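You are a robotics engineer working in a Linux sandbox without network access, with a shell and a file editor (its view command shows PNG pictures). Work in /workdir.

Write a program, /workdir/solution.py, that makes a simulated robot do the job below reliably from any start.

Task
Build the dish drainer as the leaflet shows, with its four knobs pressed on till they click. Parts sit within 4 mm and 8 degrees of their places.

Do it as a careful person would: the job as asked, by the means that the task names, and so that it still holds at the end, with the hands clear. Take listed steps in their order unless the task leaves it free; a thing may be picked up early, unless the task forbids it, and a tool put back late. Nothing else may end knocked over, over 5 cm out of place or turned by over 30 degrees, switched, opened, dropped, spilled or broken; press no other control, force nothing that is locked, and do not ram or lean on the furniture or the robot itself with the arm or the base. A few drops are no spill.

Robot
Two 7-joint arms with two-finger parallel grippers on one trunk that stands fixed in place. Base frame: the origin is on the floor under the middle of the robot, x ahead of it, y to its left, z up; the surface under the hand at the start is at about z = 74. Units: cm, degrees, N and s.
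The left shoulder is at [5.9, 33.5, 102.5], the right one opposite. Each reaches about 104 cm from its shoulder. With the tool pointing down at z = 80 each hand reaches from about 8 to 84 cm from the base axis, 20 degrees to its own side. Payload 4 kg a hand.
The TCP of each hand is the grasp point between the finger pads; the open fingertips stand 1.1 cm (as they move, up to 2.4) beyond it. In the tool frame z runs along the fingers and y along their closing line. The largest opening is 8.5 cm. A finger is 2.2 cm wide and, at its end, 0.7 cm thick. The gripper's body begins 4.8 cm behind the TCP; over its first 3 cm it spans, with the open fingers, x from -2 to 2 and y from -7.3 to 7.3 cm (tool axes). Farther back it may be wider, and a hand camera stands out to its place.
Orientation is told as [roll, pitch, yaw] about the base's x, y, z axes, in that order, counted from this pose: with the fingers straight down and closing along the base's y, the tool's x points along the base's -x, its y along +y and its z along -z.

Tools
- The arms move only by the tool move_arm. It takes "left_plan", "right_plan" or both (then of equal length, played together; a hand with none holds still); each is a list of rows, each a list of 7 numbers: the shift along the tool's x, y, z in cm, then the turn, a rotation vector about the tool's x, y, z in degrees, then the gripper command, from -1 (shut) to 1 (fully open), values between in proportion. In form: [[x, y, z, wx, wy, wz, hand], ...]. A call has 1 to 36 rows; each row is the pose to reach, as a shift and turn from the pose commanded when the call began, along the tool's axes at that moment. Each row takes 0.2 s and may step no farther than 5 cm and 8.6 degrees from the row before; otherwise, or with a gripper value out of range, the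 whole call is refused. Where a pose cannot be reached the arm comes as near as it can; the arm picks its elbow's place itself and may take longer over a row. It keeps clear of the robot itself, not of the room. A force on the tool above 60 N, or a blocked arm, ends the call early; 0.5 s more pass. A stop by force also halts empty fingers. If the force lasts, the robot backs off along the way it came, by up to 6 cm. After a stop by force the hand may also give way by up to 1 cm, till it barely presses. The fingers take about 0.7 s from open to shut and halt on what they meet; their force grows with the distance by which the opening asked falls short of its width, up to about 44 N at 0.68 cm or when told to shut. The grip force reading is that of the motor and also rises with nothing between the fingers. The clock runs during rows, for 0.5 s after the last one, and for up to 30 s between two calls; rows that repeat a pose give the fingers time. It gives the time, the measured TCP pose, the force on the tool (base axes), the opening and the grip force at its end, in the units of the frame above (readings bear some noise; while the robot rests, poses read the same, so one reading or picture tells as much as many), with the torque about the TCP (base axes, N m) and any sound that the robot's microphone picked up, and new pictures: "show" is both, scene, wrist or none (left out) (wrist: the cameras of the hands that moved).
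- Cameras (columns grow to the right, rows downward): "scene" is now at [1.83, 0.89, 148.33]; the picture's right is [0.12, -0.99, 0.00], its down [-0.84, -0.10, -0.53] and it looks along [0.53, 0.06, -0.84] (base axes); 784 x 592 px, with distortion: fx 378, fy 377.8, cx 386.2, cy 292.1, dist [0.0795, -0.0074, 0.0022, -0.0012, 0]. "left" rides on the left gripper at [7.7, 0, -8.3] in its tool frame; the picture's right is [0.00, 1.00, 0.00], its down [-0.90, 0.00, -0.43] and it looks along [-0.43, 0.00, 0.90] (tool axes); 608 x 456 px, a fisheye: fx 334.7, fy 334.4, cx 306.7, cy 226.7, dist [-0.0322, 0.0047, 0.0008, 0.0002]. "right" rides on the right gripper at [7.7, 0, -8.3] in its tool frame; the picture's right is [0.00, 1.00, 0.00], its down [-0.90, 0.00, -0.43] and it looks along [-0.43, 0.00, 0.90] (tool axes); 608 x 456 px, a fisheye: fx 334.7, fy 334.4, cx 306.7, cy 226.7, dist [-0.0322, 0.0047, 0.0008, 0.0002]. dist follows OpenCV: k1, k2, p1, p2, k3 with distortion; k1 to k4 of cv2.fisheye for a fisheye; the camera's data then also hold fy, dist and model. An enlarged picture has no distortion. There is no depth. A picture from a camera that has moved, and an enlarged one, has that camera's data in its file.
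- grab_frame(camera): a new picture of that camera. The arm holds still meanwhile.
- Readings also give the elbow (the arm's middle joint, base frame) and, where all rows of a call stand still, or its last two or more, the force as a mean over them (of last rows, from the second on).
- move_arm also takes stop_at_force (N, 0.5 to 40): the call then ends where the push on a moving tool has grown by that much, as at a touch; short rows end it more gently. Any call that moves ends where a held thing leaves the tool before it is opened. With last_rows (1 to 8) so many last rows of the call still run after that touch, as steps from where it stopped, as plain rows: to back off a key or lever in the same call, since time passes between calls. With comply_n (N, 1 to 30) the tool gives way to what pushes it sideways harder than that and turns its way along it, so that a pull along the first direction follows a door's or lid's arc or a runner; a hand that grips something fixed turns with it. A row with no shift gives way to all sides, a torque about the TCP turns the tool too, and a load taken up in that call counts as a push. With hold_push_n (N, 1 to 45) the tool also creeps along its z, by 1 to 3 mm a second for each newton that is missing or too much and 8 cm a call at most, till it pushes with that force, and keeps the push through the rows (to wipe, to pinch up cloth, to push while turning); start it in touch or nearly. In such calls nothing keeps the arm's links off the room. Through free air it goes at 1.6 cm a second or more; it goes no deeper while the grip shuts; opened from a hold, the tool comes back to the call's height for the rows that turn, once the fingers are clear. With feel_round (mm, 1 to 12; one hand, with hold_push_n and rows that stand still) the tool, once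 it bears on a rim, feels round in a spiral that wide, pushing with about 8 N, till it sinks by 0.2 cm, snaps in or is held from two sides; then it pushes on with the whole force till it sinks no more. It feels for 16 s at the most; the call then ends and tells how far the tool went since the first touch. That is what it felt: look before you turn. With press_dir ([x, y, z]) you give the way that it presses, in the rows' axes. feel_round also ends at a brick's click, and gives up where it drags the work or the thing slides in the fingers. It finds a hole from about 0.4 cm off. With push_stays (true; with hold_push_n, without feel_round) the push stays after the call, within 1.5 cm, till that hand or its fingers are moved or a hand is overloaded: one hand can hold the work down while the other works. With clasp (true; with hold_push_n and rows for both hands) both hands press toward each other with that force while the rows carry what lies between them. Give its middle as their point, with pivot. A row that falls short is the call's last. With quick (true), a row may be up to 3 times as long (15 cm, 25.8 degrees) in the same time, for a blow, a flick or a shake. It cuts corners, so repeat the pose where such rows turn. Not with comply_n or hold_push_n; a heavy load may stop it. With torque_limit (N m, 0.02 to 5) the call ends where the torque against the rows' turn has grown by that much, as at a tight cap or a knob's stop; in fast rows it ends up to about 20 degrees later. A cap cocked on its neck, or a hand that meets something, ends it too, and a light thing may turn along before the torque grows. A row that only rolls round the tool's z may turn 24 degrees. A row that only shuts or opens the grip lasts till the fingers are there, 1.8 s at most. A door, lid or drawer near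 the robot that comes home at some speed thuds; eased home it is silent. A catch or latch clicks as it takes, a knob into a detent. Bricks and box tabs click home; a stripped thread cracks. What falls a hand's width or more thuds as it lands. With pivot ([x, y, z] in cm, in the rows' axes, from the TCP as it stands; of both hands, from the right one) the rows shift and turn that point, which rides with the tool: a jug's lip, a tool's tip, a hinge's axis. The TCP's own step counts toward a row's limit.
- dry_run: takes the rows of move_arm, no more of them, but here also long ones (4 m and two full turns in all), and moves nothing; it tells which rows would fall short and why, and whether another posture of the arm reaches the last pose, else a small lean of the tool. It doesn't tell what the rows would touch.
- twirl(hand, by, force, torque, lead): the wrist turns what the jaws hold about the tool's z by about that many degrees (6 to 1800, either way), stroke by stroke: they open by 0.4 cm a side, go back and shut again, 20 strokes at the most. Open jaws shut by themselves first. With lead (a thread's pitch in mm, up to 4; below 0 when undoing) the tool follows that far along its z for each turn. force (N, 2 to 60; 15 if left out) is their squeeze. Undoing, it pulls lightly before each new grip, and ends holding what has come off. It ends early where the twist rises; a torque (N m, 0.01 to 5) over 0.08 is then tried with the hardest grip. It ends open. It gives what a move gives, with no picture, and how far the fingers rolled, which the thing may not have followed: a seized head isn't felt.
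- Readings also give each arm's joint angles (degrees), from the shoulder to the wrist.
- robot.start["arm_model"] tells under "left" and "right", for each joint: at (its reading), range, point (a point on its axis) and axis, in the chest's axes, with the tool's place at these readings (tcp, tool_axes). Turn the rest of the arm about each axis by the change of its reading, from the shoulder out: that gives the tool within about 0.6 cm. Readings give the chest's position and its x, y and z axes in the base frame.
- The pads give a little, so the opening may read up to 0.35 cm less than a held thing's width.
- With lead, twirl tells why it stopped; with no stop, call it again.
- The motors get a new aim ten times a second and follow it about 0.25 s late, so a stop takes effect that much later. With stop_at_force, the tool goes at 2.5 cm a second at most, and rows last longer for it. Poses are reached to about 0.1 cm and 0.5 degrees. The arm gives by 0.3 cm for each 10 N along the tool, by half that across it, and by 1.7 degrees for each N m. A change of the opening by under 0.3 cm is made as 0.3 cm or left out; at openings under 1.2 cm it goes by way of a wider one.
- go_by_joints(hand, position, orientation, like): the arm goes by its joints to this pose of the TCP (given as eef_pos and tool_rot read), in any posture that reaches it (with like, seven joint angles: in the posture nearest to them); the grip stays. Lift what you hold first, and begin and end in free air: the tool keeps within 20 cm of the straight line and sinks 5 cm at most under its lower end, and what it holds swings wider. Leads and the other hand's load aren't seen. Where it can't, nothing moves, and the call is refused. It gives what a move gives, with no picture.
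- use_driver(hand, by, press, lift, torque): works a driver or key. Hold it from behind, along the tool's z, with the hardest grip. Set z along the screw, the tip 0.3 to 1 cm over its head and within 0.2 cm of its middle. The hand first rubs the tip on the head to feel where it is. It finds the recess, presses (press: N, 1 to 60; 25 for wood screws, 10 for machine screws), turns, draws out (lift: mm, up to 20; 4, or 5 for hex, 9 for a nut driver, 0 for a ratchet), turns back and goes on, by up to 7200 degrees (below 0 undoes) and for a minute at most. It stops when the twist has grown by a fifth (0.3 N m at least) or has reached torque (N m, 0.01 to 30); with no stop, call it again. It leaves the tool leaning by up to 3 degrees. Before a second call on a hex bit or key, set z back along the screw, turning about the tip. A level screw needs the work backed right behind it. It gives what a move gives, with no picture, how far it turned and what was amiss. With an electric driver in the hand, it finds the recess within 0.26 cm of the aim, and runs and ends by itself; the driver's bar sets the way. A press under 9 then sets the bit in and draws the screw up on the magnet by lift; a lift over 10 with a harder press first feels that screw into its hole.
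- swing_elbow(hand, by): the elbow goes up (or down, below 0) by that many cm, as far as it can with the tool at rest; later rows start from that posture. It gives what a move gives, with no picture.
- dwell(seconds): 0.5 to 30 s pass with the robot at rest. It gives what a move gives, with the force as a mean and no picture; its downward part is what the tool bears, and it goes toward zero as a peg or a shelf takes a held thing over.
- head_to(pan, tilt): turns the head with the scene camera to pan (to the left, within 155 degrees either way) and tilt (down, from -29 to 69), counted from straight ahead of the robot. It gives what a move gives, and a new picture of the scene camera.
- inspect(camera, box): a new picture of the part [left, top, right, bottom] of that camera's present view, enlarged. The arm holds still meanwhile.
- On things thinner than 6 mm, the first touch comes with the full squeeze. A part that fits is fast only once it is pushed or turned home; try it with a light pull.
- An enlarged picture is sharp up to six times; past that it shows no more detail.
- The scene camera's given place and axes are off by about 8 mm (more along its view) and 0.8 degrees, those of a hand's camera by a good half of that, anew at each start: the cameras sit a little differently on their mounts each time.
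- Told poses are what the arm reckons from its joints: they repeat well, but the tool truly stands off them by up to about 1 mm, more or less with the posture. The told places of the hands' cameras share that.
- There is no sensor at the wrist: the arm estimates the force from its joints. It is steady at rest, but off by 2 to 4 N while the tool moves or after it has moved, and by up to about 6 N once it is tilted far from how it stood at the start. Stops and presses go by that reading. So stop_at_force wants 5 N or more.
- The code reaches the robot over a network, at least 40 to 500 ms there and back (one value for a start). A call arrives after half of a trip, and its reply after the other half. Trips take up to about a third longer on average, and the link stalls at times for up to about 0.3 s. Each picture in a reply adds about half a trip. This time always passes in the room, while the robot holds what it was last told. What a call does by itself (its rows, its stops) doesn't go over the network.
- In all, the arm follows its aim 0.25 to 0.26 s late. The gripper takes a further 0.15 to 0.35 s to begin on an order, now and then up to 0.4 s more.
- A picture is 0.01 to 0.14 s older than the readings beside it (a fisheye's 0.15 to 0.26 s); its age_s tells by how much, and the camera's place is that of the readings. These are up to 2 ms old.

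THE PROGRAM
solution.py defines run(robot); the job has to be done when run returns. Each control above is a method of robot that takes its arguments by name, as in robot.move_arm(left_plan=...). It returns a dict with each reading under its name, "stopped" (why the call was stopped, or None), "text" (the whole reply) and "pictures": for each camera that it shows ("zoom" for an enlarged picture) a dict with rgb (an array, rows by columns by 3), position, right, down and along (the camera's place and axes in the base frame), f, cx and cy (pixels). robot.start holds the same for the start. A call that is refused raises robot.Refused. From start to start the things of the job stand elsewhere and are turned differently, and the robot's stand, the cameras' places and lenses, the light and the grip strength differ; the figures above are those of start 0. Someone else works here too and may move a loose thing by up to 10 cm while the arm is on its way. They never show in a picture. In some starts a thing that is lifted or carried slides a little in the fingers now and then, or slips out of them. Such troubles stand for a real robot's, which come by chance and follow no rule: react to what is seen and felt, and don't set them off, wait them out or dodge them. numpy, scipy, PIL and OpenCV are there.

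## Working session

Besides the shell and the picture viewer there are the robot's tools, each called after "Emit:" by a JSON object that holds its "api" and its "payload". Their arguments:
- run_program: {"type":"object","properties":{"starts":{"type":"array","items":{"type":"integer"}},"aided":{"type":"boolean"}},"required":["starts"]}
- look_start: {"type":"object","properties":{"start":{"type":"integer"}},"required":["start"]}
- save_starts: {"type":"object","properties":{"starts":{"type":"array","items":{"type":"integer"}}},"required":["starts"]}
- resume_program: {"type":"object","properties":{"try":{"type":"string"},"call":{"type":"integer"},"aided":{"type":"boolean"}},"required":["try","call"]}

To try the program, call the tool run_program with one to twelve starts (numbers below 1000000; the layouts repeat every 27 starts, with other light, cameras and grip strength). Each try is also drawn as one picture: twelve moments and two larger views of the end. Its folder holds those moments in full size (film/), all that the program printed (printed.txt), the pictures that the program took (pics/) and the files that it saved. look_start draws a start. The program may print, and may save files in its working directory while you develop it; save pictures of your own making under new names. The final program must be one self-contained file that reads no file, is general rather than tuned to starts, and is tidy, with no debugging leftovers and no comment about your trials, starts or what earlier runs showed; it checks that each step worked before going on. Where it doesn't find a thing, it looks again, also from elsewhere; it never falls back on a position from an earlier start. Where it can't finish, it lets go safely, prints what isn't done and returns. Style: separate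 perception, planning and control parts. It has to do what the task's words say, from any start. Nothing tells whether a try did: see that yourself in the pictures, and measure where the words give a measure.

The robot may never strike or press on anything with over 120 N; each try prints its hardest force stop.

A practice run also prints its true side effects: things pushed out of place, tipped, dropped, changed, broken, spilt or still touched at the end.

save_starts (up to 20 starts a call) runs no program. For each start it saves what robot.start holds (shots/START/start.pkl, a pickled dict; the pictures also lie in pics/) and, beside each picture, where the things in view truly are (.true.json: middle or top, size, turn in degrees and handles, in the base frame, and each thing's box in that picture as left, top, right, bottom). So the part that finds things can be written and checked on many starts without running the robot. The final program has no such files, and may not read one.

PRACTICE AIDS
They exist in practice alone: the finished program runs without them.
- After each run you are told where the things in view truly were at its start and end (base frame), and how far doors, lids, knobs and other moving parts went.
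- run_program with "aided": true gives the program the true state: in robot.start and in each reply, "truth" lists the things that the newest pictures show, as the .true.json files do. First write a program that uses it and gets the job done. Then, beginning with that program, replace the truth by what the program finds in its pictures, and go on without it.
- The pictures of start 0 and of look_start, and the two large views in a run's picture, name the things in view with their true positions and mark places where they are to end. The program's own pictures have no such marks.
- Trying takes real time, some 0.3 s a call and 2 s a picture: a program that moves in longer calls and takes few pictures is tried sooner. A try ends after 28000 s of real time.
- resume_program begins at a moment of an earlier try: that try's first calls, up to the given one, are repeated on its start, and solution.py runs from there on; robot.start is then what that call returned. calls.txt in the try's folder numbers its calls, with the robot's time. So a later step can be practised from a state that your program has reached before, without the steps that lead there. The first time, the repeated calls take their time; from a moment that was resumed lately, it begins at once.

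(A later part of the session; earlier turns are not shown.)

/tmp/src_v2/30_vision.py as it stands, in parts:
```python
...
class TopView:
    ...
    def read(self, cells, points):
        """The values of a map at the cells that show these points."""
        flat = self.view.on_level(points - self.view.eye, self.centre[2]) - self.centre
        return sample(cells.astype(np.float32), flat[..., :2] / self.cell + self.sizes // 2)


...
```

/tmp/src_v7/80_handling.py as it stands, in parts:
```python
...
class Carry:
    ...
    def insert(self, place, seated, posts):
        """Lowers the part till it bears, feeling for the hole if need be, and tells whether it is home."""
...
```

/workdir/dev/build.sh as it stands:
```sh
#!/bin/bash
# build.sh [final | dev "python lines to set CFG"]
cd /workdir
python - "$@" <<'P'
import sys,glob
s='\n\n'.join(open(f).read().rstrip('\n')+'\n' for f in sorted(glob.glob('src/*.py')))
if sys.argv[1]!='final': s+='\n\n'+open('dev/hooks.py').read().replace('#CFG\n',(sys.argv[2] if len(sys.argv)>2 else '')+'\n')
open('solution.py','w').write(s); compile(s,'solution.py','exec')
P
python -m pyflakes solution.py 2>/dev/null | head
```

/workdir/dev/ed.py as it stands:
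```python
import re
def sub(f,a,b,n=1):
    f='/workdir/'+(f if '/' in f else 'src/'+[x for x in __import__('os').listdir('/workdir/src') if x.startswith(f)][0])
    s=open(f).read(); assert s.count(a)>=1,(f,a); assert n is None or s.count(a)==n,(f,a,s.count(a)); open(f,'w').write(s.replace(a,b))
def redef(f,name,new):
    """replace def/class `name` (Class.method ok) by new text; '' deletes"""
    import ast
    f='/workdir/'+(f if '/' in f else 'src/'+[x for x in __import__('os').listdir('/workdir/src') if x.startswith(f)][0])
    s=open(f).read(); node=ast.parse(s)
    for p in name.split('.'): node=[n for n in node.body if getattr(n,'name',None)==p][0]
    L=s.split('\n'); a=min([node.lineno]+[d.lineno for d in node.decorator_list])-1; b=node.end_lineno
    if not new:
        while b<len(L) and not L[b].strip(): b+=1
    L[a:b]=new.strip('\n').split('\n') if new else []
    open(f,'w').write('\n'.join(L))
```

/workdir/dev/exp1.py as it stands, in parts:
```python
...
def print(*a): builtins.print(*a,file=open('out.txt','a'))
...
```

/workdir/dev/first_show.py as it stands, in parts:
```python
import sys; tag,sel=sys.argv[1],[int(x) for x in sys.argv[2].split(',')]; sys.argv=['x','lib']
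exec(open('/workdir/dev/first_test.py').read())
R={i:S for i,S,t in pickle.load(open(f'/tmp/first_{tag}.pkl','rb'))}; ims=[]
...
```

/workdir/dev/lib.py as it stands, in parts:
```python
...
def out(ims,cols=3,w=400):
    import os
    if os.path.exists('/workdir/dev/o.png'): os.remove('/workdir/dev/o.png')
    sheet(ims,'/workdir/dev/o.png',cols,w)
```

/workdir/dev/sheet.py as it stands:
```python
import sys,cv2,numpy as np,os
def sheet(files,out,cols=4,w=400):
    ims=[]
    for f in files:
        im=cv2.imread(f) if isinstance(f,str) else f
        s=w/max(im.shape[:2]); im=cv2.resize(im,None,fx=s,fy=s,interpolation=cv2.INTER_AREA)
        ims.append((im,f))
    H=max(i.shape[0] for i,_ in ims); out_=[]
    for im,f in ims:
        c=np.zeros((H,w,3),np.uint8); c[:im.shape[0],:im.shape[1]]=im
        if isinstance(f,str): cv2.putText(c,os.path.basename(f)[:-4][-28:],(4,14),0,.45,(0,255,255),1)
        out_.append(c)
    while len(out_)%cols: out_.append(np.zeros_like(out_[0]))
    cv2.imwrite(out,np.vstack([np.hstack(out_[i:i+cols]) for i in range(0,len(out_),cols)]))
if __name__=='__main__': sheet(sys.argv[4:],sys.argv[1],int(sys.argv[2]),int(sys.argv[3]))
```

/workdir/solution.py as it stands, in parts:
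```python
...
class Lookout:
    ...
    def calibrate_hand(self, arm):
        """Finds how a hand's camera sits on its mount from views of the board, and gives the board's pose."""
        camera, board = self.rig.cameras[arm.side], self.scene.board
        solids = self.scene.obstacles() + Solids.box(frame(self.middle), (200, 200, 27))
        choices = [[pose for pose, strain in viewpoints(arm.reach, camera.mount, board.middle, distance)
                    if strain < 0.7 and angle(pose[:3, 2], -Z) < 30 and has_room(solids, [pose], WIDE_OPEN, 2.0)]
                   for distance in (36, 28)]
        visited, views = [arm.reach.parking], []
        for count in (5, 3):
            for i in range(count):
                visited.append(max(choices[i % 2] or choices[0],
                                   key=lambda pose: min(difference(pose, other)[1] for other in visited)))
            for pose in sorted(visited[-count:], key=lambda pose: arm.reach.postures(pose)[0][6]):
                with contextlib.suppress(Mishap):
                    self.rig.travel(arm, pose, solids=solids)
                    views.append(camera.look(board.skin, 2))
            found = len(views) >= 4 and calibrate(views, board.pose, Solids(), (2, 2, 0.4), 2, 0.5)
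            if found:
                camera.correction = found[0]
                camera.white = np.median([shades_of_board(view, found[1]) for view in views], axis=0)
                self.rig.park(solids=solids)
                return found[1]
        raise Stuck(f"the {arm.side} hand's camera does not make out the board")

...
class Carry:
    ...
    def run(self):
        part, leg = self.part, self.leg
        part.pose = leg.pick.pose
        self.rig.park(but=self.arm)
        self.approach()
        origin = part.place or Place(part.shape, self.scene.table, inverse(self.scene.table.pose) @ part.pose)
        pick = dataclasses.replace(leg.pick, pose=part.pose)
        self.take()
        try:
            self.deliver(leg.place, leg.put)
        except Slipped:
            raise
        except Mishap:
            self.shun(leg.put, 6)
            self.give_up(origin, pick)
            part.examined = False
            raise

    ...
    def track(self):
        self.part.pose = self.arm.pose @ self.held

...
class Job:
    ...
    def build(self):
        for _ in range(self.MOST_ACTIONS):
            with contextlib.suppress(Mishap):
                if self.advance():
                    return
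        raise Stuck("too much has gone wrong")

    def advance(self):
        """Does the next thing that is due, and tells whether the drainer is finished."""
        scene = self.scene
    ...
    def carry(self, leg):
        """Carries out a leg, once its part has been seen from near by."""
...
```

Emit:
{"api": "run_program", "payload": {"starts": [216,217,218,219,220,221,222,223,224,225,226,227]}}

```text
start 216: the program ran to its end; ended at 830 s after 691 calls; force stops 0; side effects: none; picture: runs/027_start216/film.png
truly, at the start (base frame, cm): drip board middle [55.0, 9.8, 75.9], turned -92.0 degrees; plate hoop middle [46.1, 50.4, 79.3], turned -91.0 degrees; plate hoop middle [46.1, 45.9, 79.3], turned -91.0 degrees; plate hoop middle [46.0, 41.4, 79.3], turned -91.0 degrees; plate hoop middle [46.0, 36.9, 79.3], turned -91.0 degrees; plate hoop middle [45.9, 32.4, 79.3], turned -91.0 degrees; cutlery cup middle [62.3, 45.8, 79.4], turned 126.0 degrees; cutlery cup middle [70.9, 34.7, 76.8], turned -82.0 degrees; corner post middle [44.4, -13.5, 80.2], turned -90.0 degrees; corner post middle [51.4, -13.5, 80.2], turned -90.0 degrees; corner post middle [58.4, -13.5, 80.2], turned -90.0 degrees; corner post middle [65.4, -13.5, 80.2], turned -90.0 degrees; side rail middle [54.9, -26.0, 76.5], turned 0.0 degrees; side rail middle [54.9, -31.8, 76.5], turned 0.0 degrees; post knob middle [57.6, -36.9, 75.1], turned -11.0 degrees; post knob middle [37.5, -20.7, 75.1], turned 79.0 degrees
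truly, at the end (base frame, cm): drip board middle [55.0, 9.8, 75.9], turned -92.0 degrees; plate hoop middle [55.4, 21.6, 79.7], turned -92.0 degrees; plate hoop middle [55.3, 18.4, 79.7], turned -92.0 degrees; plate hoop middle [55.2, 15.2, 79.7], turned -91.0 degrees; plate hoop middle [55.0, 12.0, 79.7], turned -92.0 degrees; plate hoop middle [55.0, 8.8, 79.7], turned -92.0 degrees; cutlery cup middle [58.3, 1.4, 79.8], turned 72.0 degrees; cutlery cup middle [51.1, 1.7, 79.8], turned -138.0 degrees; corner post middle [46.2, 24.0, 80.6], turned -63.0 degrees; corner post middle [64.6, 23.3, 80.6], turned -46.0 degrees; corner post middle [45.3, -3.7, 80.6], turned -62.0 degrees; corner post middle [63.7, -4.3, 80.6], turned -91.0 degrees; side rail middle [64.2, 9.5, 83.9], turned -92.0 degrees; side rail middle [45.8, 10.2, 83.9], turned 88.0 degrees; post knob middle [63.7, -4.2, 85.3], turned -101.0 degrees; post knob middle [45.3, -3.7, 85.3], turned -76.0 degrees
The drainer is built, and its four knobs have clicked.

start 217: the program ran to its end; ended at 834 s after 673 calls; force stops 0; side effects: none; picture: runs/027_start217/film.png
truly, at the start (base frame, cm): drip board middle [41.4, 9.0, 75.9], turned -90.0 degrees; plate hoop middle [30.9, 50.8, 79.3], turned -87.0 degrees; plate hoop middle [31.1, 46.3, 79.3], turned -87.0 degrees; plate hoop middle [31.3, 41.8, 79.3], turned -87.0 degrees; plate hoop middle [31.6, 37.3, 79.3], turned -87.0 degrees; plate hoop middle [31.8, 32.8, 79.3], turned -87.0 degrees; cutlery cup middle [49.8, 51.3, 79.4], turned -129.0 degrees; cutlery cup middle [44.4, 31.6, 79.4], turned 153.0 degrees; corner post middle [29.4, -13.5, 80.2], turned -90.0 degrees; corner post middle [36.4, -13.5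, 80.2], turned -90.0 degrees; corner post middle [43.4, -13.5, 80.2], turned -90.0 degrees; corner post middle [50.4, -13.5, 80.2], turned -90.0 degrees; side rail middle [39.9, -26.0, 76.5], turned 0.0 degrees; side rail middle [39.9, -31.8, 76.5], turned 0.0 degrees; post knob middle [29.3, -8.3, 75.1], turned -36.0 degrees; post knob middle [19.9, -4.2, 74.9], turned 24.0 degrees
truly, at the end (base frame, cm): drip board middle [41.4, 9.0, 75.9], turned -90.0 degrees; plate hoop middle [41.4, 11.2, 79.7], turned -89.0 degrees; plate hoop middle [41.4, 20.8, 79.7], turned -90.0 degrees; plate hoop middle [41.4, 17.6, 79.7], turned -90.0 degrees; plate hoop middle [41.4, 14.4, 79.7], turned -90.0 degrees; plate hoop middle [41.4, 8.1, 79.7], turned -90.0 degrees; cutlery cup middle [37.8, 0.7, 79.8], turned -174.0 degrees; cutlery cup middle [44.9, 0.7, 79.8], turned 121.0 degrees; corner post middle [32.2, -4.8, 80.6], turned -90.0 degrees; corner post middle [32.2, 22.8, 80.6], turned -76.0 degrees; corner post middle [50.6, -4.8, 80.6], turned -91.0 degrees; corner post middle [50.6, 22.8, 80.6], turned -61.0 degrees; side rail middle [50.5, 9.0, 83.9], turned -90.0 degrees; side rail middle [32.1, 9.0, 83.9], turned 90.0 degrees; post knob middle [32.2, -4.8, 85.3], turned 135.0 degrees; post knob middle [50.6, 22.8, 85.3], turned 90.0 degrees
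The drainer is built, and its four knobs have clicked.

start 218: the program ran to its end; ended at 792 s after 586 calls; force stops 0; side effects: none; picture: runs/027_start218/film.png
truly, at the start (base frame, cm): drip board middle [48.0, 7.6, 75.9], turned -93.0 degrees; plate hoop middle [37.7, 48.2, 79.3], turned -88.0 degrees; plate hoop middle [37.9, 43.7, 79.3], turned -88.0 degrees; plate hoop middle [38.1, 39.2, 79.3], turned -88.0 degrees; plate hoop middle [38.3, 34.7, 79.3], turned -88.0 degrees; plate hoop middle [38.5, 30.2, 79.3], turned -88.0 degrees; cutlery cup middle [32.7, 57.5, 78.2], turned 124.0 degrees; cutlery cup middle [53.8, 29.2, 79.4], turned 36.0 degrees; corner post middle [34.4, -13.8, 80.2], turned -91.0 degrees; corner post middle [41.4, -13.8, 80.2], turned -91.0 degrees; corner post middle [48.4, -13.9, 80.2], turned -91.0 degrees; corner post middle [55.4, -14.0, 80.2], turned -91.0 degrees; side rail middle [44.8, -26.4, 76.5], turned -1.0 degrees; side rail middle [44.8, -32.2, 76.5], turned -1.0 degrees; post knob middle [28.0, 10.8, 74.9], turned -25.0 degrees; post knob middle [43.3, -40.7, 74.9], turned 172.0 degrees
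truly, at the end (base frame, cm): drip board middle [48.0, 7.6, 75.9], turned -93.0 degrees; plate hoop middle [48.6, 19.4, 79.7], turned -93.0 degrees; plate hoop middle [48.4, 16.2, 79.7], turned -93.0 degrees; plate hoop middle [48.3, 13.0, 79.7], turned -92.0 degrees; plate hoop middle [48.1, 9.8, 79.7], turned -92.0 degrees; plate hoop middle [48.1, 6.6, 79.7], turned -92.0 degrees; cutlery cup middle [44.0, -0.5, 79.8], turned 61.0 degrees; cutlery cup middle [51.3, -0.9, 79.8], turned 14.0 degrees; corner post middle [38.2, -5.7, 80.6], turned -91.0 degrees; corner post middle [39.5, 21.8, 80.6], turned -78.0 degrees; corner post middle [57.9, 21.0, 80.6], turned -63.0 degrees; corner post middle [56.6, -6.6, 80.6], turned -78.0 degrees; side rail middle [57.2, 7.3, 83.9], turned 87.0 degrees; side rail middle [38.8, 8.0, 83.9], turned 87.0 degrees; post knob middle [57.9, 21.0, 85.3], turned 47.0 degrees; post knob middle [38.2, -5.7, 85.3], turned -155.0 degrees
The drainer is built, and its four knobs have clicked.

start 219: the program ran to its end; ended at 766 s after 596 calls; force stops 0; side effects: none; picture: runs/027_start219/film.png
truly, at the start (base frame, cm): drip board middle [50.9, 4.2, 75.9], turned -96.0 degrees; plate hoop middle [43.5, 45.0, 79.3], turned -92.0 degrees; plate hoop middle [43.4, 40.5, 79.3], turned -92.0 degrees; plate hoop middle [43.2, 36.0, 79.3], turned -92.0 degrees; plate hoop middle [43.1, 31.5, 79.3], turned -92.0 degrees; plate hoop middle [42.9, 27.0, 79.3], turned -92.0 degrees; cutlery cup middle [56.2, 50.9, 78.2], turned -60.0 degrees; cutlery cup middle [53.8, 33.4, 79.4], turned 45.0 degrees; corner post middle [39.4, -18.5, 80.2], turned -90.0 degrees; corner post middle [46.4, -18.5, 80.2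], turned -90.0 degrees; corner post middle [53.4, -18.5, 80.2], turned -90.0 degrees; corner post middle [60.4, -18.5, 80.2], turned -90.0 degrees; side rail middle [49.9, -31.0, 76.5], turned 0.0 degrees; side rail middle [49.9, -36.8, 76.5], turned 0.0 degrees; post knob middle [33.0, -11.9, 74.9], turned 44.0 degrees; post knob middle [68.2, -24.4, 74.9], turned -157.0 degrees
truly, at the end (base frame, cm): drip board middle [50.9, 4.2, 75.9], turned -96.0 degrees; plate hoop middle [52.2, 15.9, 79.7], turned -96.0 degrees; plate hoop middle [51.8, 12.8, 79.7], turned -96.0 degrees; plate hoop middle [51.5, 9.6, 79.7], turned -95.0 degrees; plate hoop middle [51.2, 6.4, 79.7], turned -95.0 degrees; plate hoop middle [50.9, 3.2, 79.7], turned -96.0 degrees; cutlery cup middle [46.5, -3.7, 79.8], turned -109.0 degrees; cutlery cup middle [53.8, -4.5, 79.8], turned 13.0 degrees; corner post middle [43.1, 18.8, 80.6], turned -65.0 degrees; corner post middle [61.4, 17.0, 80.6], turned -70.0 degrees; corner post middle [40.4, -8.6, 80.6], turned -65.0 degrees; corner post middle [58.7, -10.4, 80.6], turned -80.0 degrees; side rail middle [60.1, 3.3, 83.9], turned 84.0 degrees; side rail middle [41.7, 5.1, 83.9], turned 85.0 degrees; post knob middle [61.4, 17.0, 85.3], turned 110.0 degrees; post knob middle [58.7, -10.4, 85.3], turned -128.0 degrees
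The drainer is built, and its four knobs have clicked.

start 220: the program ran to its end; ended at 851 s after 600 calls; force stops 0; side effects: none; picture: runs/027_start220/film.png
truly, at the start (base frame, cm): drip board middle [49.8, -1.9, 75.9], turned -94.0 degrees; plate hoop middle [41.0, 39.9, 79.3], turned -96.0 degrees; plate hoop middle [40.6, 35.5, 79.3], turned -96.0 degrees; plate hoop middle [40.1, 31.0, 79.3], turned -96.0 degrees; plate hoop middle [39.6, 26.5, 79.3], turned -96.0 degrees; plate hoop middle [39.1, 22.0, 79.3], turned -96.0 degrees; cutlery cup middle [40.0, 46.7, 78.2], turned -19.0 degrees; cutlery cup middle [57.9, 37.9, 79.4], turned -49.0 degrees; corner post middle [39.4, -23.5, 80.2], turned -90.0 degrees; corner post middle [46.4, -23.5, 80.2], turned -90.0 degrees; corner post middle [53.4, -23.5, 80.2], turned -90.0 degrees; corner post middle [60.4, -23.5, 80.2], turned -90.0 degrees; side rail middle [49.9, -36.0, 76.5], turned 0.0 degrees; side rail middle [49.9, -41.8, 76.5], turned 0.0 degrees; post knob middle [32.6, -2.6, 74.9], turned -168.0 degrees; post knob middle [34.0, -25.2, 76.1], turned 36.0 degrees
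truly, at the end (base frame, cm): drip board middle [49.8, -1.9, 75.9], turned -94.0 degrees; plate hoop middle [50.7, 9.9, 79.7], turned -95.0 degrees; plate hoop middle [50.5, 6.7, 79.7], turned -94.0 degrees; plate hoop middle [50.2, 3.4, 79.7], turned -94.0 degrees; plate hoop middle [49.9, 0.3, 79.7], turned -95.0 degrees; plate hoop middle [49.8, -2.9, 79.7], turned -94.0 degrees; cutlery cup middle [45.6, -9.9, 79.8], turned -70.0 degrees; cutlery cup middle [52.8, -10.4, 79.8], turned -84.0 degrees; corner post middle [60.0, 11.1, 80.6], turned -66.0 degrees; corner post middle [41.7, 12.6, 80.6], turned -50.0 degrees; corner post middle [39.6, -14.9, 80.6], turned -64.0 degrees; corner post middle [57.9, -16.4, 80.6], turned -94.0 degrees; side rail middle [58.9, -2.6, 83.9], turned 85.0 degrees; side rail middle [40.6, -1.2, 83.9], turned 86.0 degrees; post knob middle [60.0, 11.1, 85.3], turned -74.0 degrees; post knob middle [41.7, 12.6, 85.3], turned 67.0 degrees
The drainer is built, and its four knobs have clicked.

start 221: the program ran to its end; ended at 983 s after 578 calls; force stops 0; side effects: none; picture: runs/027_start221/film.png
truly, at the start (base frame, cm): drip board middle [58.4, 4.3, 75.9], turned -83.0 degrees; plate hoop middle [46.9, 44.5, 79.3], turned -90.0 degrees; plate hoop middle [46.9, 40.0, 79.3], turned -90.0 degrees; plate hoop middle [46.9, 35.5, 79.3], turned -90.0 degrees; plate hoop middle [46.9, 31.0, 79.3], turned -90.0 degrees; plate hoop middle [46.9, 26.5, 79.3], turned -90.0 degrees; cutlery cup middle [62.2, 38.3, 79.4], turned -46.0 degrees; cutlery cup middle [45.5, 53.9, 78.2], turned 46.0 degrees; corner post middle [44.5, -18.2, 80.2], turned -90.0 degrees; corner post middle [51.5, -18.1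, 80.2], turned -90.0 degrees; corner post middle [58.5, -18.1, 80.2], turned -90.0 degrees; corner post middle [65.5, -18.0, 80.2], turned -90.0 degrees; side rail middle [55.1, -30.6, 76.5], turned 0.0 degrees; side rail middle [55.1, -36.4, 76.5], turned 0.0 degrees; post knob middle [35.1, -26.4, 74.9], turned 136.0 degrees; post knob middle [37.1, 2.2, 74.9], turned 83.0 degrees
truly, at the end (base frame, cm): drip board middle [58.4, 4.3, 75.9], turned -83.0 degrees; plate hoop middle [57.0, 16.0, 79.7], turned -83.0 degrees; plate hoop middle [57.4, 12.9, 79.7], turned -83.0 degrees; plate hoop middle [57.8, 9.6, 79.7], turned -83.0 degrees; plate hoop middle [58.2, 6.4, 79.7], turned -83.0 degrees; plate hoop middle [58.5, 3.3, 79.7], turned -83.0 degrees; cutlery cup middle [62.9, -3.6, 79.8], turned -70.0 degrees; cutlery cup middle [55.8, -4.4, 79.8], turned 1.0 degrees; corner post middle [65.9, 19.1, 80.6], turned -53.0 degrees; corner post middle [47.6, 16.9, 80.6], turned -69.0 degrees; corner post middle [50.8, -10.5, 80.6], turned -83.0 degrees; corner post middle [69.1, -8.4, 80.6], turned -98.0 degrees; side rail middle [67.6, 5.3, 83.9], turned -83.0 degrees; side rail middle [49.2, 3.2, 83.9], turned 96.0 degrees; post knob middle [47.6, 16.9, 85.3], turned 164.0 degrees; post knob middle [65.9, 19.1, 85.3], turned 134.0 degrees
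The drainer is built, and its four knobs have clicked.

start 222: the program ran to its end; ended at 663 s after 572 calls; force stops 0; side effects: none; picture: runs/027_start222/film.png
truly, at the start (base frame, cm): drip board middle [61.3, 8.5, 75.9], turned -88.0 degrees; plate hoop middle [51.9, 49.4, 79.3], turned -86.0 degrees; plate hoop middle [52.2, 44.9, 79.3], turned -86.0 degrees; plate hoop middle [52.5, 40.5, 79.3], turned -86.0 degrees; plate hoop middle [52.8, 36.0, 79.3], turned -86.0 degrees; plate hoop middle [53.1, 31.5, 79.3], turned -86.0 degrees; cutlery cup middle [70.3, 52.4, 79.4], turned 100.0 degrees; cutlery cup middle [66.3, 30.2, 79.4], turned 74.0 degrees; corner post middle [49.0, -13.4, 80.2], turned -90.0 degrees; corner post middle [56.0, -13.4, 80.2], turned -90.0 degrees; corner post middle [63.0, -13.3, 80.2], turned -90.0 degrees; corner post middle [70.0, -13.3, 80.2], turned -90.0 degrees; side rail middle [59.6, -25.8, 76.5], turned 0.0 degrees; side rail middle [59.7, -31.6, 76.5], turned 0.0 degrees; post knob middle [44.5, -1.6, 74.9], turned -39.0 degrees; post knob middle [46.0, 6.8, 74.9], turned -115.0 degrees
truly, at the end (base frame, cm): drip board middle [61.3, 8.5, 75.9], turned -88.0 degrees; plate hoop middle [60.9, 20.3, 79.7], turned -88.0 degrees; plate hoop middle [61.1, 17.1, 79.7], turned -88.0 degrees; plate hoop middle [61.2, 13.9, 79.7], turned -88.0 degrees; plate hoop middle [61.3, 10.7, 79.7], turned -89.0 degrees; plate hoop middle [61.3, 7.5, 79.7], turned -88.0 degrees; cutlery cup middle [58.0, 0.1, 79.8], turned 45.0 degrees; cutlery cup middle [65.2, 0.3, 79.8], turned 54.0 degrees; corner post middle [70.1, 22.6, 80.6], turned -43.0 degrees; corner post middle [51.7, 22.1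, 80.6], turned -73.0 degrees; corner post middle [52.6, -5.5, 80.6], turned -73.0 degrees; corner post middle [70.9, -5.0, 80.6], turned -89.0 degrees; side rail middle [70.5, 8.8, 83.9], turned -89.0 degrees; side rail middle [52.1, 8.3, 83.9], turned 91.0 degrees; post knob middle [70.1, 22.6, 85.3], turned 6.0 degrees; post knob middle [51.7, 22.1, 85.3], turned -10.0 degrees
The drainer is built, and its four knobs have clicked.

start 223: the program ran to its end; ended at 756 s after 580 calls; force stops 0; side effects: none; picture: runs/027_start223/film.png
truly, at the start (base frame, cm): drip board middle [50.9, 9.6, 75.9], turned -93.0 degrees; plate hoop middle [42.5, 50.9, 79.3], turned -91.0 degrees; plate hoop middle [42.4, 46.4, 79.3], turned -91.0 degrees; plate hoop middle [42.3, 41.9, 79.3], turned -91.0 degrees; plate hoop middle [42.2, 37.4, 79.3], turned -91.0 degrees; plate hoop middle [42.1, 32.9, 79.3], turned -91.0 degrees; cutlery cup middle [60.4, 53.4, 79.4], turned 180.0 degrees; cutlery cup middle [53.6, 33.9, 79.4], turned -63.0 degrees; corner post middle [39.4, -13.5, 80.2], turned -90.0 degrees; corner post middle [46.4, -13.5, 80.2], turned -90.0 degrees; corner post middle [53.4, -13.5, 80.2], turned -90.0 degrees; corner post middle [60.4, -13.5, 80.2], turned -90.0 degrees; side rail middle [49.9, -26.0, 76.5], turned 0.0 degrees; side rail middle [49.9, -31.8, 76.5], turned 0.0 degrees; post knob middle [43.5, -37.2, 74.9], turned -88.0 degrees; post knob middle [35.6, 10.2, 74.9], turned -92.0 degrees
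truly, at the end (base frame, cm): drip board middle [50.9, 9.6, 75.9], turned -93.0 degrees; plate hoop middle [51.7, 21.4, 79.7], turned -93.0 degrees; plate hoop middle [51.4, 18.1, 79.7], turned -93.0 degrees; plate hoop middle [51.3, 14.9, 79.7], turned -93.0 degrees; plate hoop middle [51.0, 11.7, 79.7], turned -93.0 degrees; plate hoop middle [50.9, 8.5, 79.7], turned -93.0 degrees; cutlery cup middle [46.8, 1.5, 79.8], turned 125.0 degrees; cutlery cup middle [54.1, 1.0, 79.8], turned -93.0 degrees; corner post middle [40.9, -3.7, 80.6], turned -94.0 degrees; corner post middle [42.5, 23.9, 80.6], turned -63.0 degrees; corner post middle [60.9, 22.8, 80.6], turned -64.0 degrees; corner post middle [59.3, -4.8, 80.6], turned -79.0 degrees; side rail middle [60.1, 9.0, 83.9], turned 87.0 degrees; side rail middle [41.7, 10.2, 83.9], turned 87.0 degrees; post knob middle [59.3, -4.8, 85.3], turned -116.0 degrees; post knob middle [40.9, -3.7, 85.3], turned -18.0 degrees
The drainer is built, and its four knobs have clicked.

start 224: the program ran to its end; ended at 1288 s after 764 calls; force stops 0; side effects: none; picture: runs/027_start224/film.png
truly, at the start (base frame, cm): drip board middle [44.6, 4.0, 75.9], turned -91.0 degrees; plate hoop middle [35.5, 44.2, 79.3], turned -92.0 degrees; plate hoop middle [35.4, 39.7, 79.3], turned -92.0 degrees; plate hoop middle [35.2, 35.3, 79.3], turned -92.0 degrees; plate hoop middle [35.1, 30.8, 79.3], turned -92.0 degrees; plate hoop middle [35.0, 26.3, 79.3], turned -92.0 degrees; cutlery cup middle [36.1, 52.7, 78.2], turned 100.0 degrees; cutlery cup middle [50.6, 34.6, 79.4], turned -7.0 degrees; corner post middle [34.4, -18.5, 80.2], turned -90.0 degrees; corner post middle [41.4, -18.5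, 80.2], turned -90.0 degrees; corner post middle [48.4, -18.5, 80.2], turned -90.0 degrees; corner post middle [55.4, -18.5, 80.2], turned -90.0 degrees; side rail middle [44.9, -31.0, 76.5], turned 0.0 degrees; side rail middle [44.9, -36.8, 76.5], turned 0.0 degrees; post knob middle [24.0, -23.2, 74.9], turned -77.0 degrees; post knob middle [25.0, -18.9, 74.9], turned -28.0 degrees
truly, at the end (base frame, cm): drip board middle [44.6, 4.0, 75.9], turned -91.0 degrees; plate hoop middle [44.9, 15.8, 79.7], turned -91.0 degrees; plate hoop middle [44.7, 9.4, 79.7], turned -91.0 degrees; plate hoop middle [44.7, 12.6, 79.7], turned -91.0 degrees; plate hoop middle [44.6, 6.2, 79.7], turned -91.0 degrees; plate hoop middle [44.5, 3.1, 79.7], turned -91.0 degrees; cutlery cup middle [40.8, -4.2, 79.8], turned 54.0 degrees; cutlery cup middle [48.0, -4.3, 79.8], turned -51.0 degrees; corner post middle [35.7, 18.0, 80.6], turned -76.0 degrees; corner post middle [35.1, -9.6, 80.6], turned -76.0 degrees; corner post middle [54.1, 17.6, 80.6], turned -61.0 degrees; corner post middle [53.5, -9.9, 80.6], turned -78.0 degrees; side rail middle [53.8, 3.9, 83.9], turned 89.0 degrees; side rail middle [35.4, 4.2, 83.9], turned 88.0 degrees; post knob middle [35.1, -9.6, 85.3], turned -44.0 degrees; post knob middle [35.7, 18.0, 85.3], turned 11.0 degrees
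The drainer is built, and its four knobs have clicked.

start 225: the program ran to its end; ended at 835 s after 586 calls; force stops 0; side effects: none; picture: runs/027_start225/film.png
truly, at the start (base frame, cm): drip board middle [54.5, -1.5, 75.9], turned -90.0 degrees; plate hoop middle [46.1, 38.1, 79.3], turned -87.0 degrees; plate hoop middle [46.3, 33.6, 79.3], turned -87.0 degrees; plate hoop middle [46.5, 29.1, 79.3], turned -87.0 degrees; plate hoop middle [46.8, 24.6, 79.3], turned -87.0 degrees; plate hoop middle [47.0, 20.2, 79.3], turned -87.0 degrees; cutlery cup middle [65.4, 38.9, 79.4], turned 79.0 degrees; cutlery cup middle [62.7, 19.7, 79.4], turned -19.0 degrees; corner post middle [44.4, -23.5, 80.2], turned -90.0 degrees; corner post middle [51.4, -23.5, 80.2], turned -90.0 degrees; corner post middle [58.4, -23.5, 80.2], turned -90.0 degrees; corner post middle [65.4, -23.5, 80.2], turned -90.0 degrees; side rail middle [54.9, -36.0, 76.5], turned 0.0 degrees; side rail middle [54.9, -41.8, 76.5], turned 0.0 degrees; post knob middle [40.3, -6.8, 74.9], turned 60.0 degrees; post knob middle [47.7, -22.2, 76.1], turned -9.0 degrees
truly, at the end (base frame, cm): drip board middle [54.5, -1.5, 75.9], turned -90.0 degrees; plate hoop middle [54.4, 10.3, 79.7], turned -90.0 degrees; plate hoop middle [54.4, 7.1, 79.7], turned -90.0 degrees; plate hoop middle [54.5, 3.9, 79.7], turned -90.0 degrees; plate hoop middle [54.5, 0.7, 79.7], turned -89.0 degrees; plate hoop middle [54.5, -2.5, 79.7], turned -90.0 degrees; cutlery cup middle [51.0, -9.8, 79.8], turned 44.0 degrees; cutlery cup middle [58.2, -9.8, 79.8], turned -35.0 degrees; corner post middle [45.2, 12.3, 80.6], turned -60.0 degrees; corner post middle [45.3, -15.3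, 80.6], turned -75.0 degrees; corner post middle [63.7, -15.2, 80.6], turned -91.0 degrees; corner post middle [63.6, 12.4, 80.6], turned -60.0 degrees; side rail middle [63.6, -1.3, 83.9], turned 90.0 degrees; side rail middle [45.2, -1.4, 83.9], turned 90.0 degrees; post knob middle [63.6, 12.4, 85.3], turned 38.0 degrees; post knob middle [45.3, -15.3, 85.3], turned 25.0 degrees
The drainer is built, and its four knobs have clicked.

start 226: the program ran to its end; ended at 756 s after 600 calls; force stops 0; side effects: none; picture: runs/027_start226/film.png
truly, at the start (base frame, cm): drip board middle [41.5, -5.6, 75.9], turned -83.0 degrees; plate hoop middle [31.9, 34.5, 79.3], turned -90.0 degrees; plate hoop middle [31.9, 30.0, 79.3], turned -90.0 degrees; plate hoop middle [31.9, 25.5, 79.3], turned -90.0 degrees; plate hoop middle [31.9, 21.0, 79.3], turned -90.0 degrees; plate hoop middle [31.9, 16.5, 79.3], turned -90.0 degrees; cutlery cup middle [50.8, 46.0, 76.7], turned 180.0 degrees; cutlery cup middle [36.0, 42.4, 78.2], turned -139.0 degrees; corner post middle [29.4, -28.5, 80.2], turned -90.0 degrees; corner post middle [36.4, -28.5, 80.2], turned -90.0 degrees; corner post middle [43.4, -28.5, 80.2], turned -90.0 degrees; corner post middle [50.4, -28.5, 80.2], turned -90.0 degrees; side rail middle [39.9, -41.0, 76.5], turned 0.0 degrees; side rail middle [39.9, -46.8, 76.5], turned 0.0 degrees; post knob middle [25.2, -9.0, 74.9], turned -57.0 degrees; post knob middle [22.5, -15.8, 74.9], turned -146.0 degrees
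truly, at the end (base frame, cm): drip board middle [41.5, -5.6, 75.9], turned -83.0 degrees; plate hoop middle [40.0, 6.1, 79.7], turned -83.0 degrees; plate hoop middle [40.4, 2.9, 79.7], turned -83.0 degrees; plate hoop middle [40.8, -0.3, 79.7], turned -83.0 degrees; plate hoop middle [41.2, -3.3, 79.7], turned -83.0 degrees; plate hoop middle [41.6, -6.6, 79.7], turned -83.0 degrees; cutlery cup middle [39.0, -14.3, 79.8], turned 3.0 degrees; cutlery cup middle [46.1, -13.4, 79.8], turned -172.0 degrees; corner post middle [30.6, 6.9, 80.6], turned -83.0 degrees; corner post middle [34.1, -20.4, 80.6], turned -82.0 degrees; corner post middle [52.4, -18.1, 80.6], turned -82.0 degrees; corner post middle [48.9, 9.3, 80.6], turned -67.0 degrees; side rail middle [50.6, -4.3, 83.9], turned 98.0 degrees; side rail middle [32.3, -6.8, 83.9], turned 97.0 degrees; post knob middle [48.9, 9.3, 85.3], turned 29.0 degrees; post knob middle [30.6, 6.9, 85.3], turned -132.0 degrees
The drainer is built, and its four knobs have clicked.

start 227: the program ran to its end; ended at 738 s after 580 calls; force stops 0; side effects: none; picture: runs/027_start227/film.png
truly, at the start (base frame, cm): drip board middle [52.2, 10.4, 75.9], turned -91.0 degrees; plate hoop middle [43.6, 50.0, 79.3], turned -91.0 degrees; plate hoop middle [43.6, 45.5, 79.3], turned -91.0 degrees; plate hoop middle [43.5, 41.0, 79.3], turned -91.0 degrees; plate hoop middle [43.5, 36.5, 79.3], turned -91.0 degrees; plate hoop middle [43.5, 32.0, 79.3], turned -91.0 degrees; cutlery cup middle [45.0, 58.0, 78.2], turned 1.0 degrees; cutlery cup middle [32.3, 34.7, 78.8], turned -159.0 degrees; corner post middle [39.4, -13.5, 80.2], turned -90.0 degrees; corner post middle [46.4, -13.5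, 80.2], turned -90.0 degrees; corner post middle [53.4, -13.5, 80.2], turned -90.0 degrees; corner post middle [60.4, -13.5, 80.2], turned -90.0 degrees; side rail middle [49.9, -26.0, 76.5], turned 0.0 degrees; side rail middle [49.9, -31.8, 76.5], turned 0.0 degrees; post knob middle [36.1, -20.5, 76.1], turned 142.0 degrees; post knob middle [34.6, -5.4, 74.9], turned -11.0 degrees
truly, at the end (base frame, cm): drip board middle [52.2, 10.4, 75.9], turned -91.0 degrees; plate hoop middle [52.4, 22.2, 79.7], turned -91.0 degrees; plate hoop middle [52.3, 19.0, 79.7], turned -91.0 degrees; plate hoop middle [52.3, 15.8, 79.7], turned -90.0 degrees; plate hoop middle [52.3, 12.7, 79.7], turned -90.0 degrees; plate hoop middle [52.1, 9.5, 79.7], turned -91.0 degrees; cutlery cup middle [48.5, 2.2, 79.8], turned -60.0 degrees; cutlery cup middle [55.7, 2.1, 79.8], turned 109.0 degrees; corner post middle [42.8, -3.2, 80.6], turned -90.0 degrees; corner post middle [43.2, 24.4, 80.6], turned -65.0 degrees; corner post middle [61.6, 24.1, 80.6], turned -60.0 degrees; corner post middle [61.2, -3.5, 80.6], turned -75.0 degrees; side rail middle [61.3, 10.3, 83.9], turned -91.0 degrees; side rail middle [43.0, 10.6, 83.9], turned 89.0 degrees; post knob middle [43.2, 24.3, 85.3], turned -176.0 degrees; post knob middle [61.6, 24.1, 85.3], turned 49.0 degrees
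The drainer is built, and its four knobs have clicked.
```

```bash
cd /workdir; ls runs/027_start216 runs/027_start216/film; head -5 runs/027_start216/calls.txt | cut -c1-250; cat runs/027_start216/printed.txt; ls runs/027_start216/pics | tail -5
```

```text
runs/027_start216:
calls.txt
film
film.png
pics
printed.txt
solution.py

runs/027_start216/film:
00_0s.png
01_35s.png
02_72s.png
03_98s.png
04_137s.png
05_194s.png
06_268s.png
07_374s.png
08_517s.png
09_606s.png
10_717s.png
11_830s.png
1 0.1 s dry_run
2 4.5 s move_arm
3 4.6 s dry_run
4 8.7 s move_arm
5 8.8 s dry_run
The drainer is built, and its four knobs have clicked.
742_zoom.png
743_zoom.json
743_zoom.png
744_zoom.json
744_zoom.png
```

View /workdir/runs/027_start216/film.png

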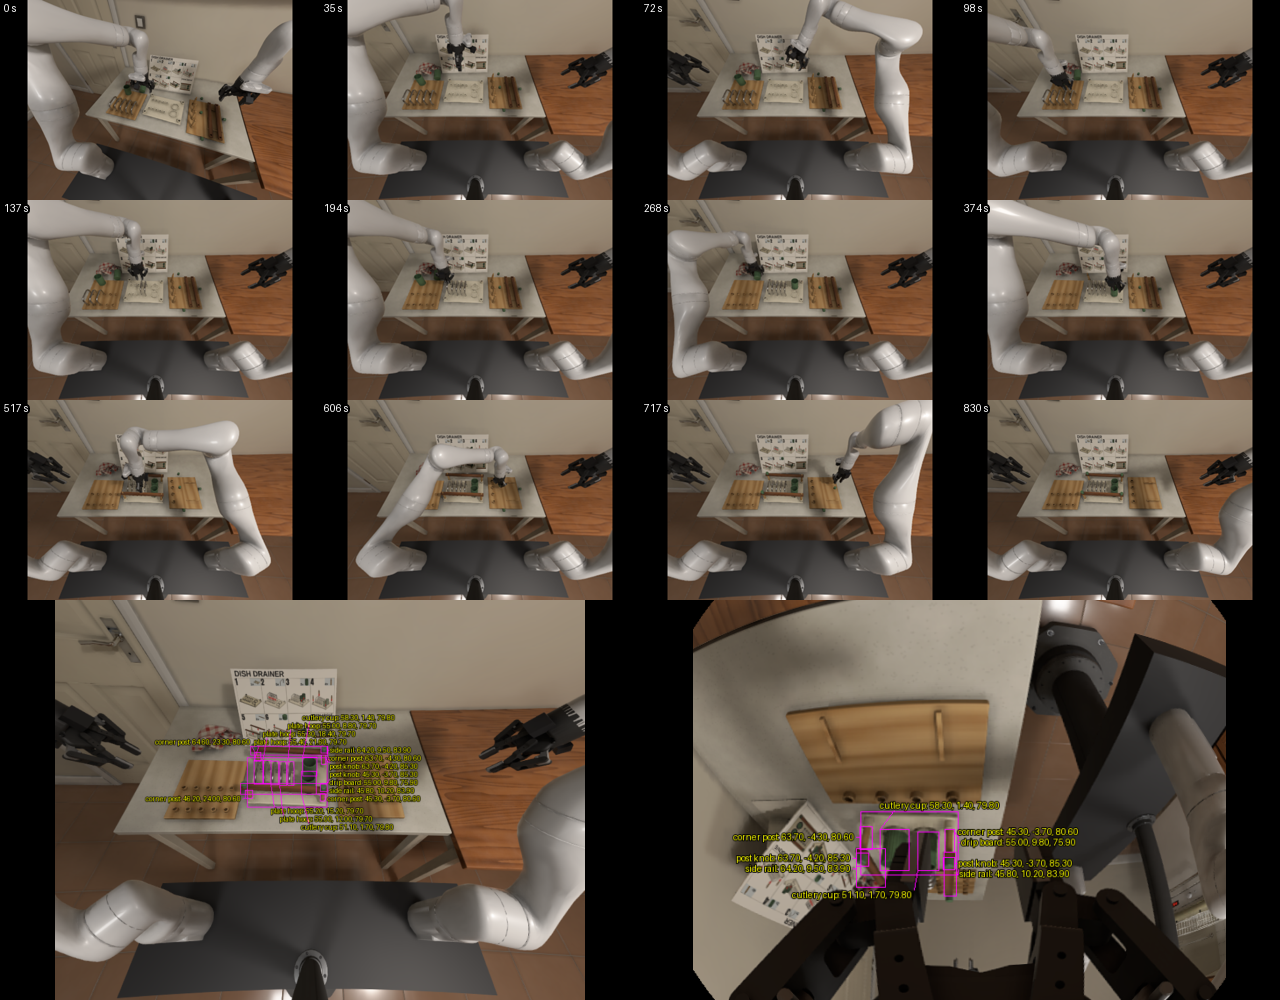

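```bash
cd /workdir; cat > dev/ends.py <<'P'
import sys,glob,os,cv2,numpy as np
sys.path.insert(0,'/workdir/dev')
from sheet import sheet
ims=[]
for d in sorted(glob.glob(f'/workdir/runs/{sys.argv[1]}_*')):
    f=sorted(glob.glob(d+'/pics/*_zoom.png'),key=lambda f:int(os.path.basename(f).split('_')[0]))[-1]
    im=cv2.imread(f); h,w=im.shape[:2]; im=im[int(.12*h):int(.9*h),int(.1*w):int(.9*w)]
    im=np.clip(im*(200/np.percentile(im,95)),0,255).astype(np.uint8)
    cv2.putText(im,d[-3:],(5,30),0,1,(0,0,255),2); ims.append(im)
if os.path.exists('/workdir/dev/o.png'): os.remove('/workdir/dev/o.png')
sheet(ims,'/workdir/dev/o.png',3,480)
P
python dev/ends.py 027; cut -d' ' -f4- runs/027_start216/calls.txt | sort | uniq -c | sort -rn | head
```

```text
    289 move_arm
    274 inspect
    117 dry_run
     10 go_by_joints
      1 head_to
```

View /workdir/dev/o.png

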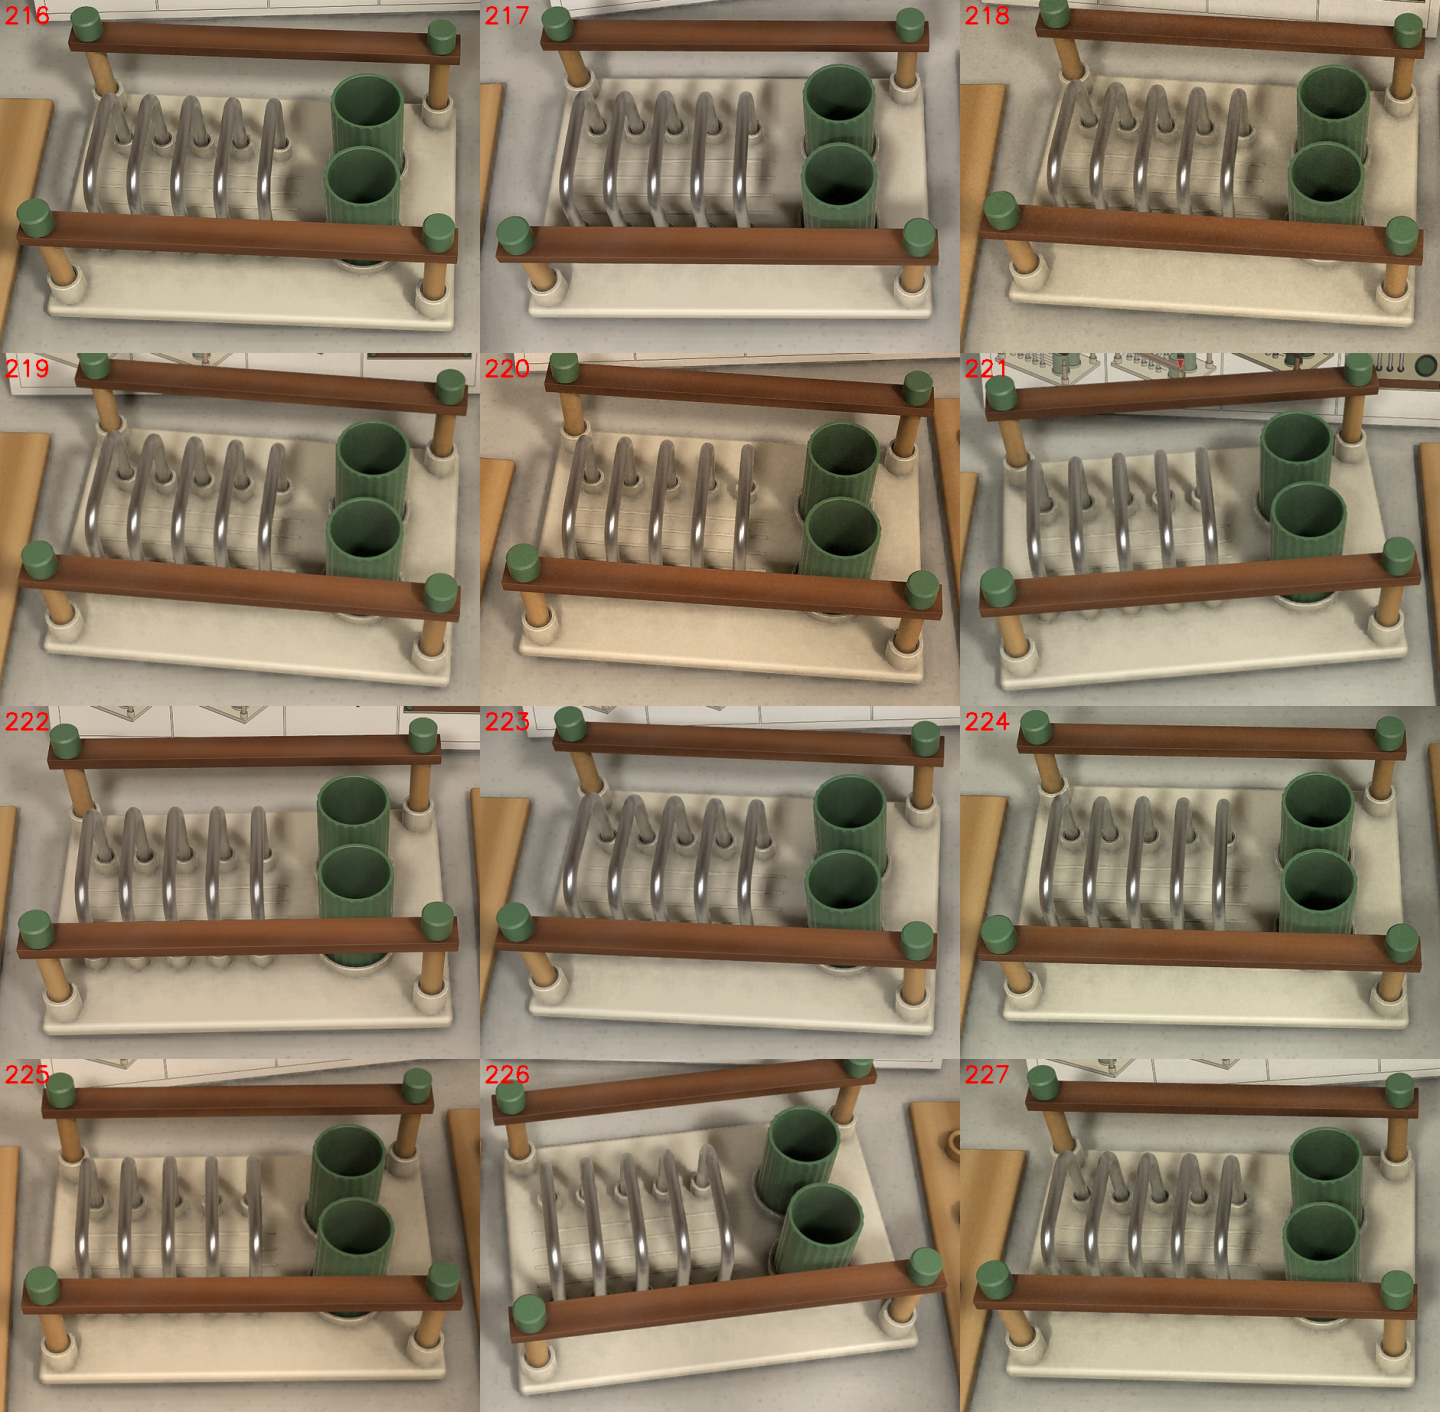

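```bash
cd /workdir; cat > /tmp/e3.py <<'P'
exec(open('/workdir/dev/ed.py').read())
sub('90',"""            with contextlib.suppress(Mishap):
                if self.advance():
                    return
""","""            try:
                if self.advance():
                    return
            except Mishap as mishap:
                print(f"Trying again, because {mishap}.")
""")
sub('90',"""        except Slipped:
            carry.track()
""","""        except Slipped:
            print(f"A {part.shape.name} has slipped out of the fingers and has to be found again.")
            carry.track()
""")
P
python /tmp/e3.py; dev/build.sh final; diff solution.py /tmp/solution_v7.py
```

```text
2733c2733
<             try:
---
>             with contextlib.suppress(Mishap):
2736,2737d2735
<             except Mishap as mishap:
<                 print(f"Trying again, because {mishap}.")
2815d2812
<             print(f"A {part.shape.name} has slipped out of the fingers and has to be found again.")
```

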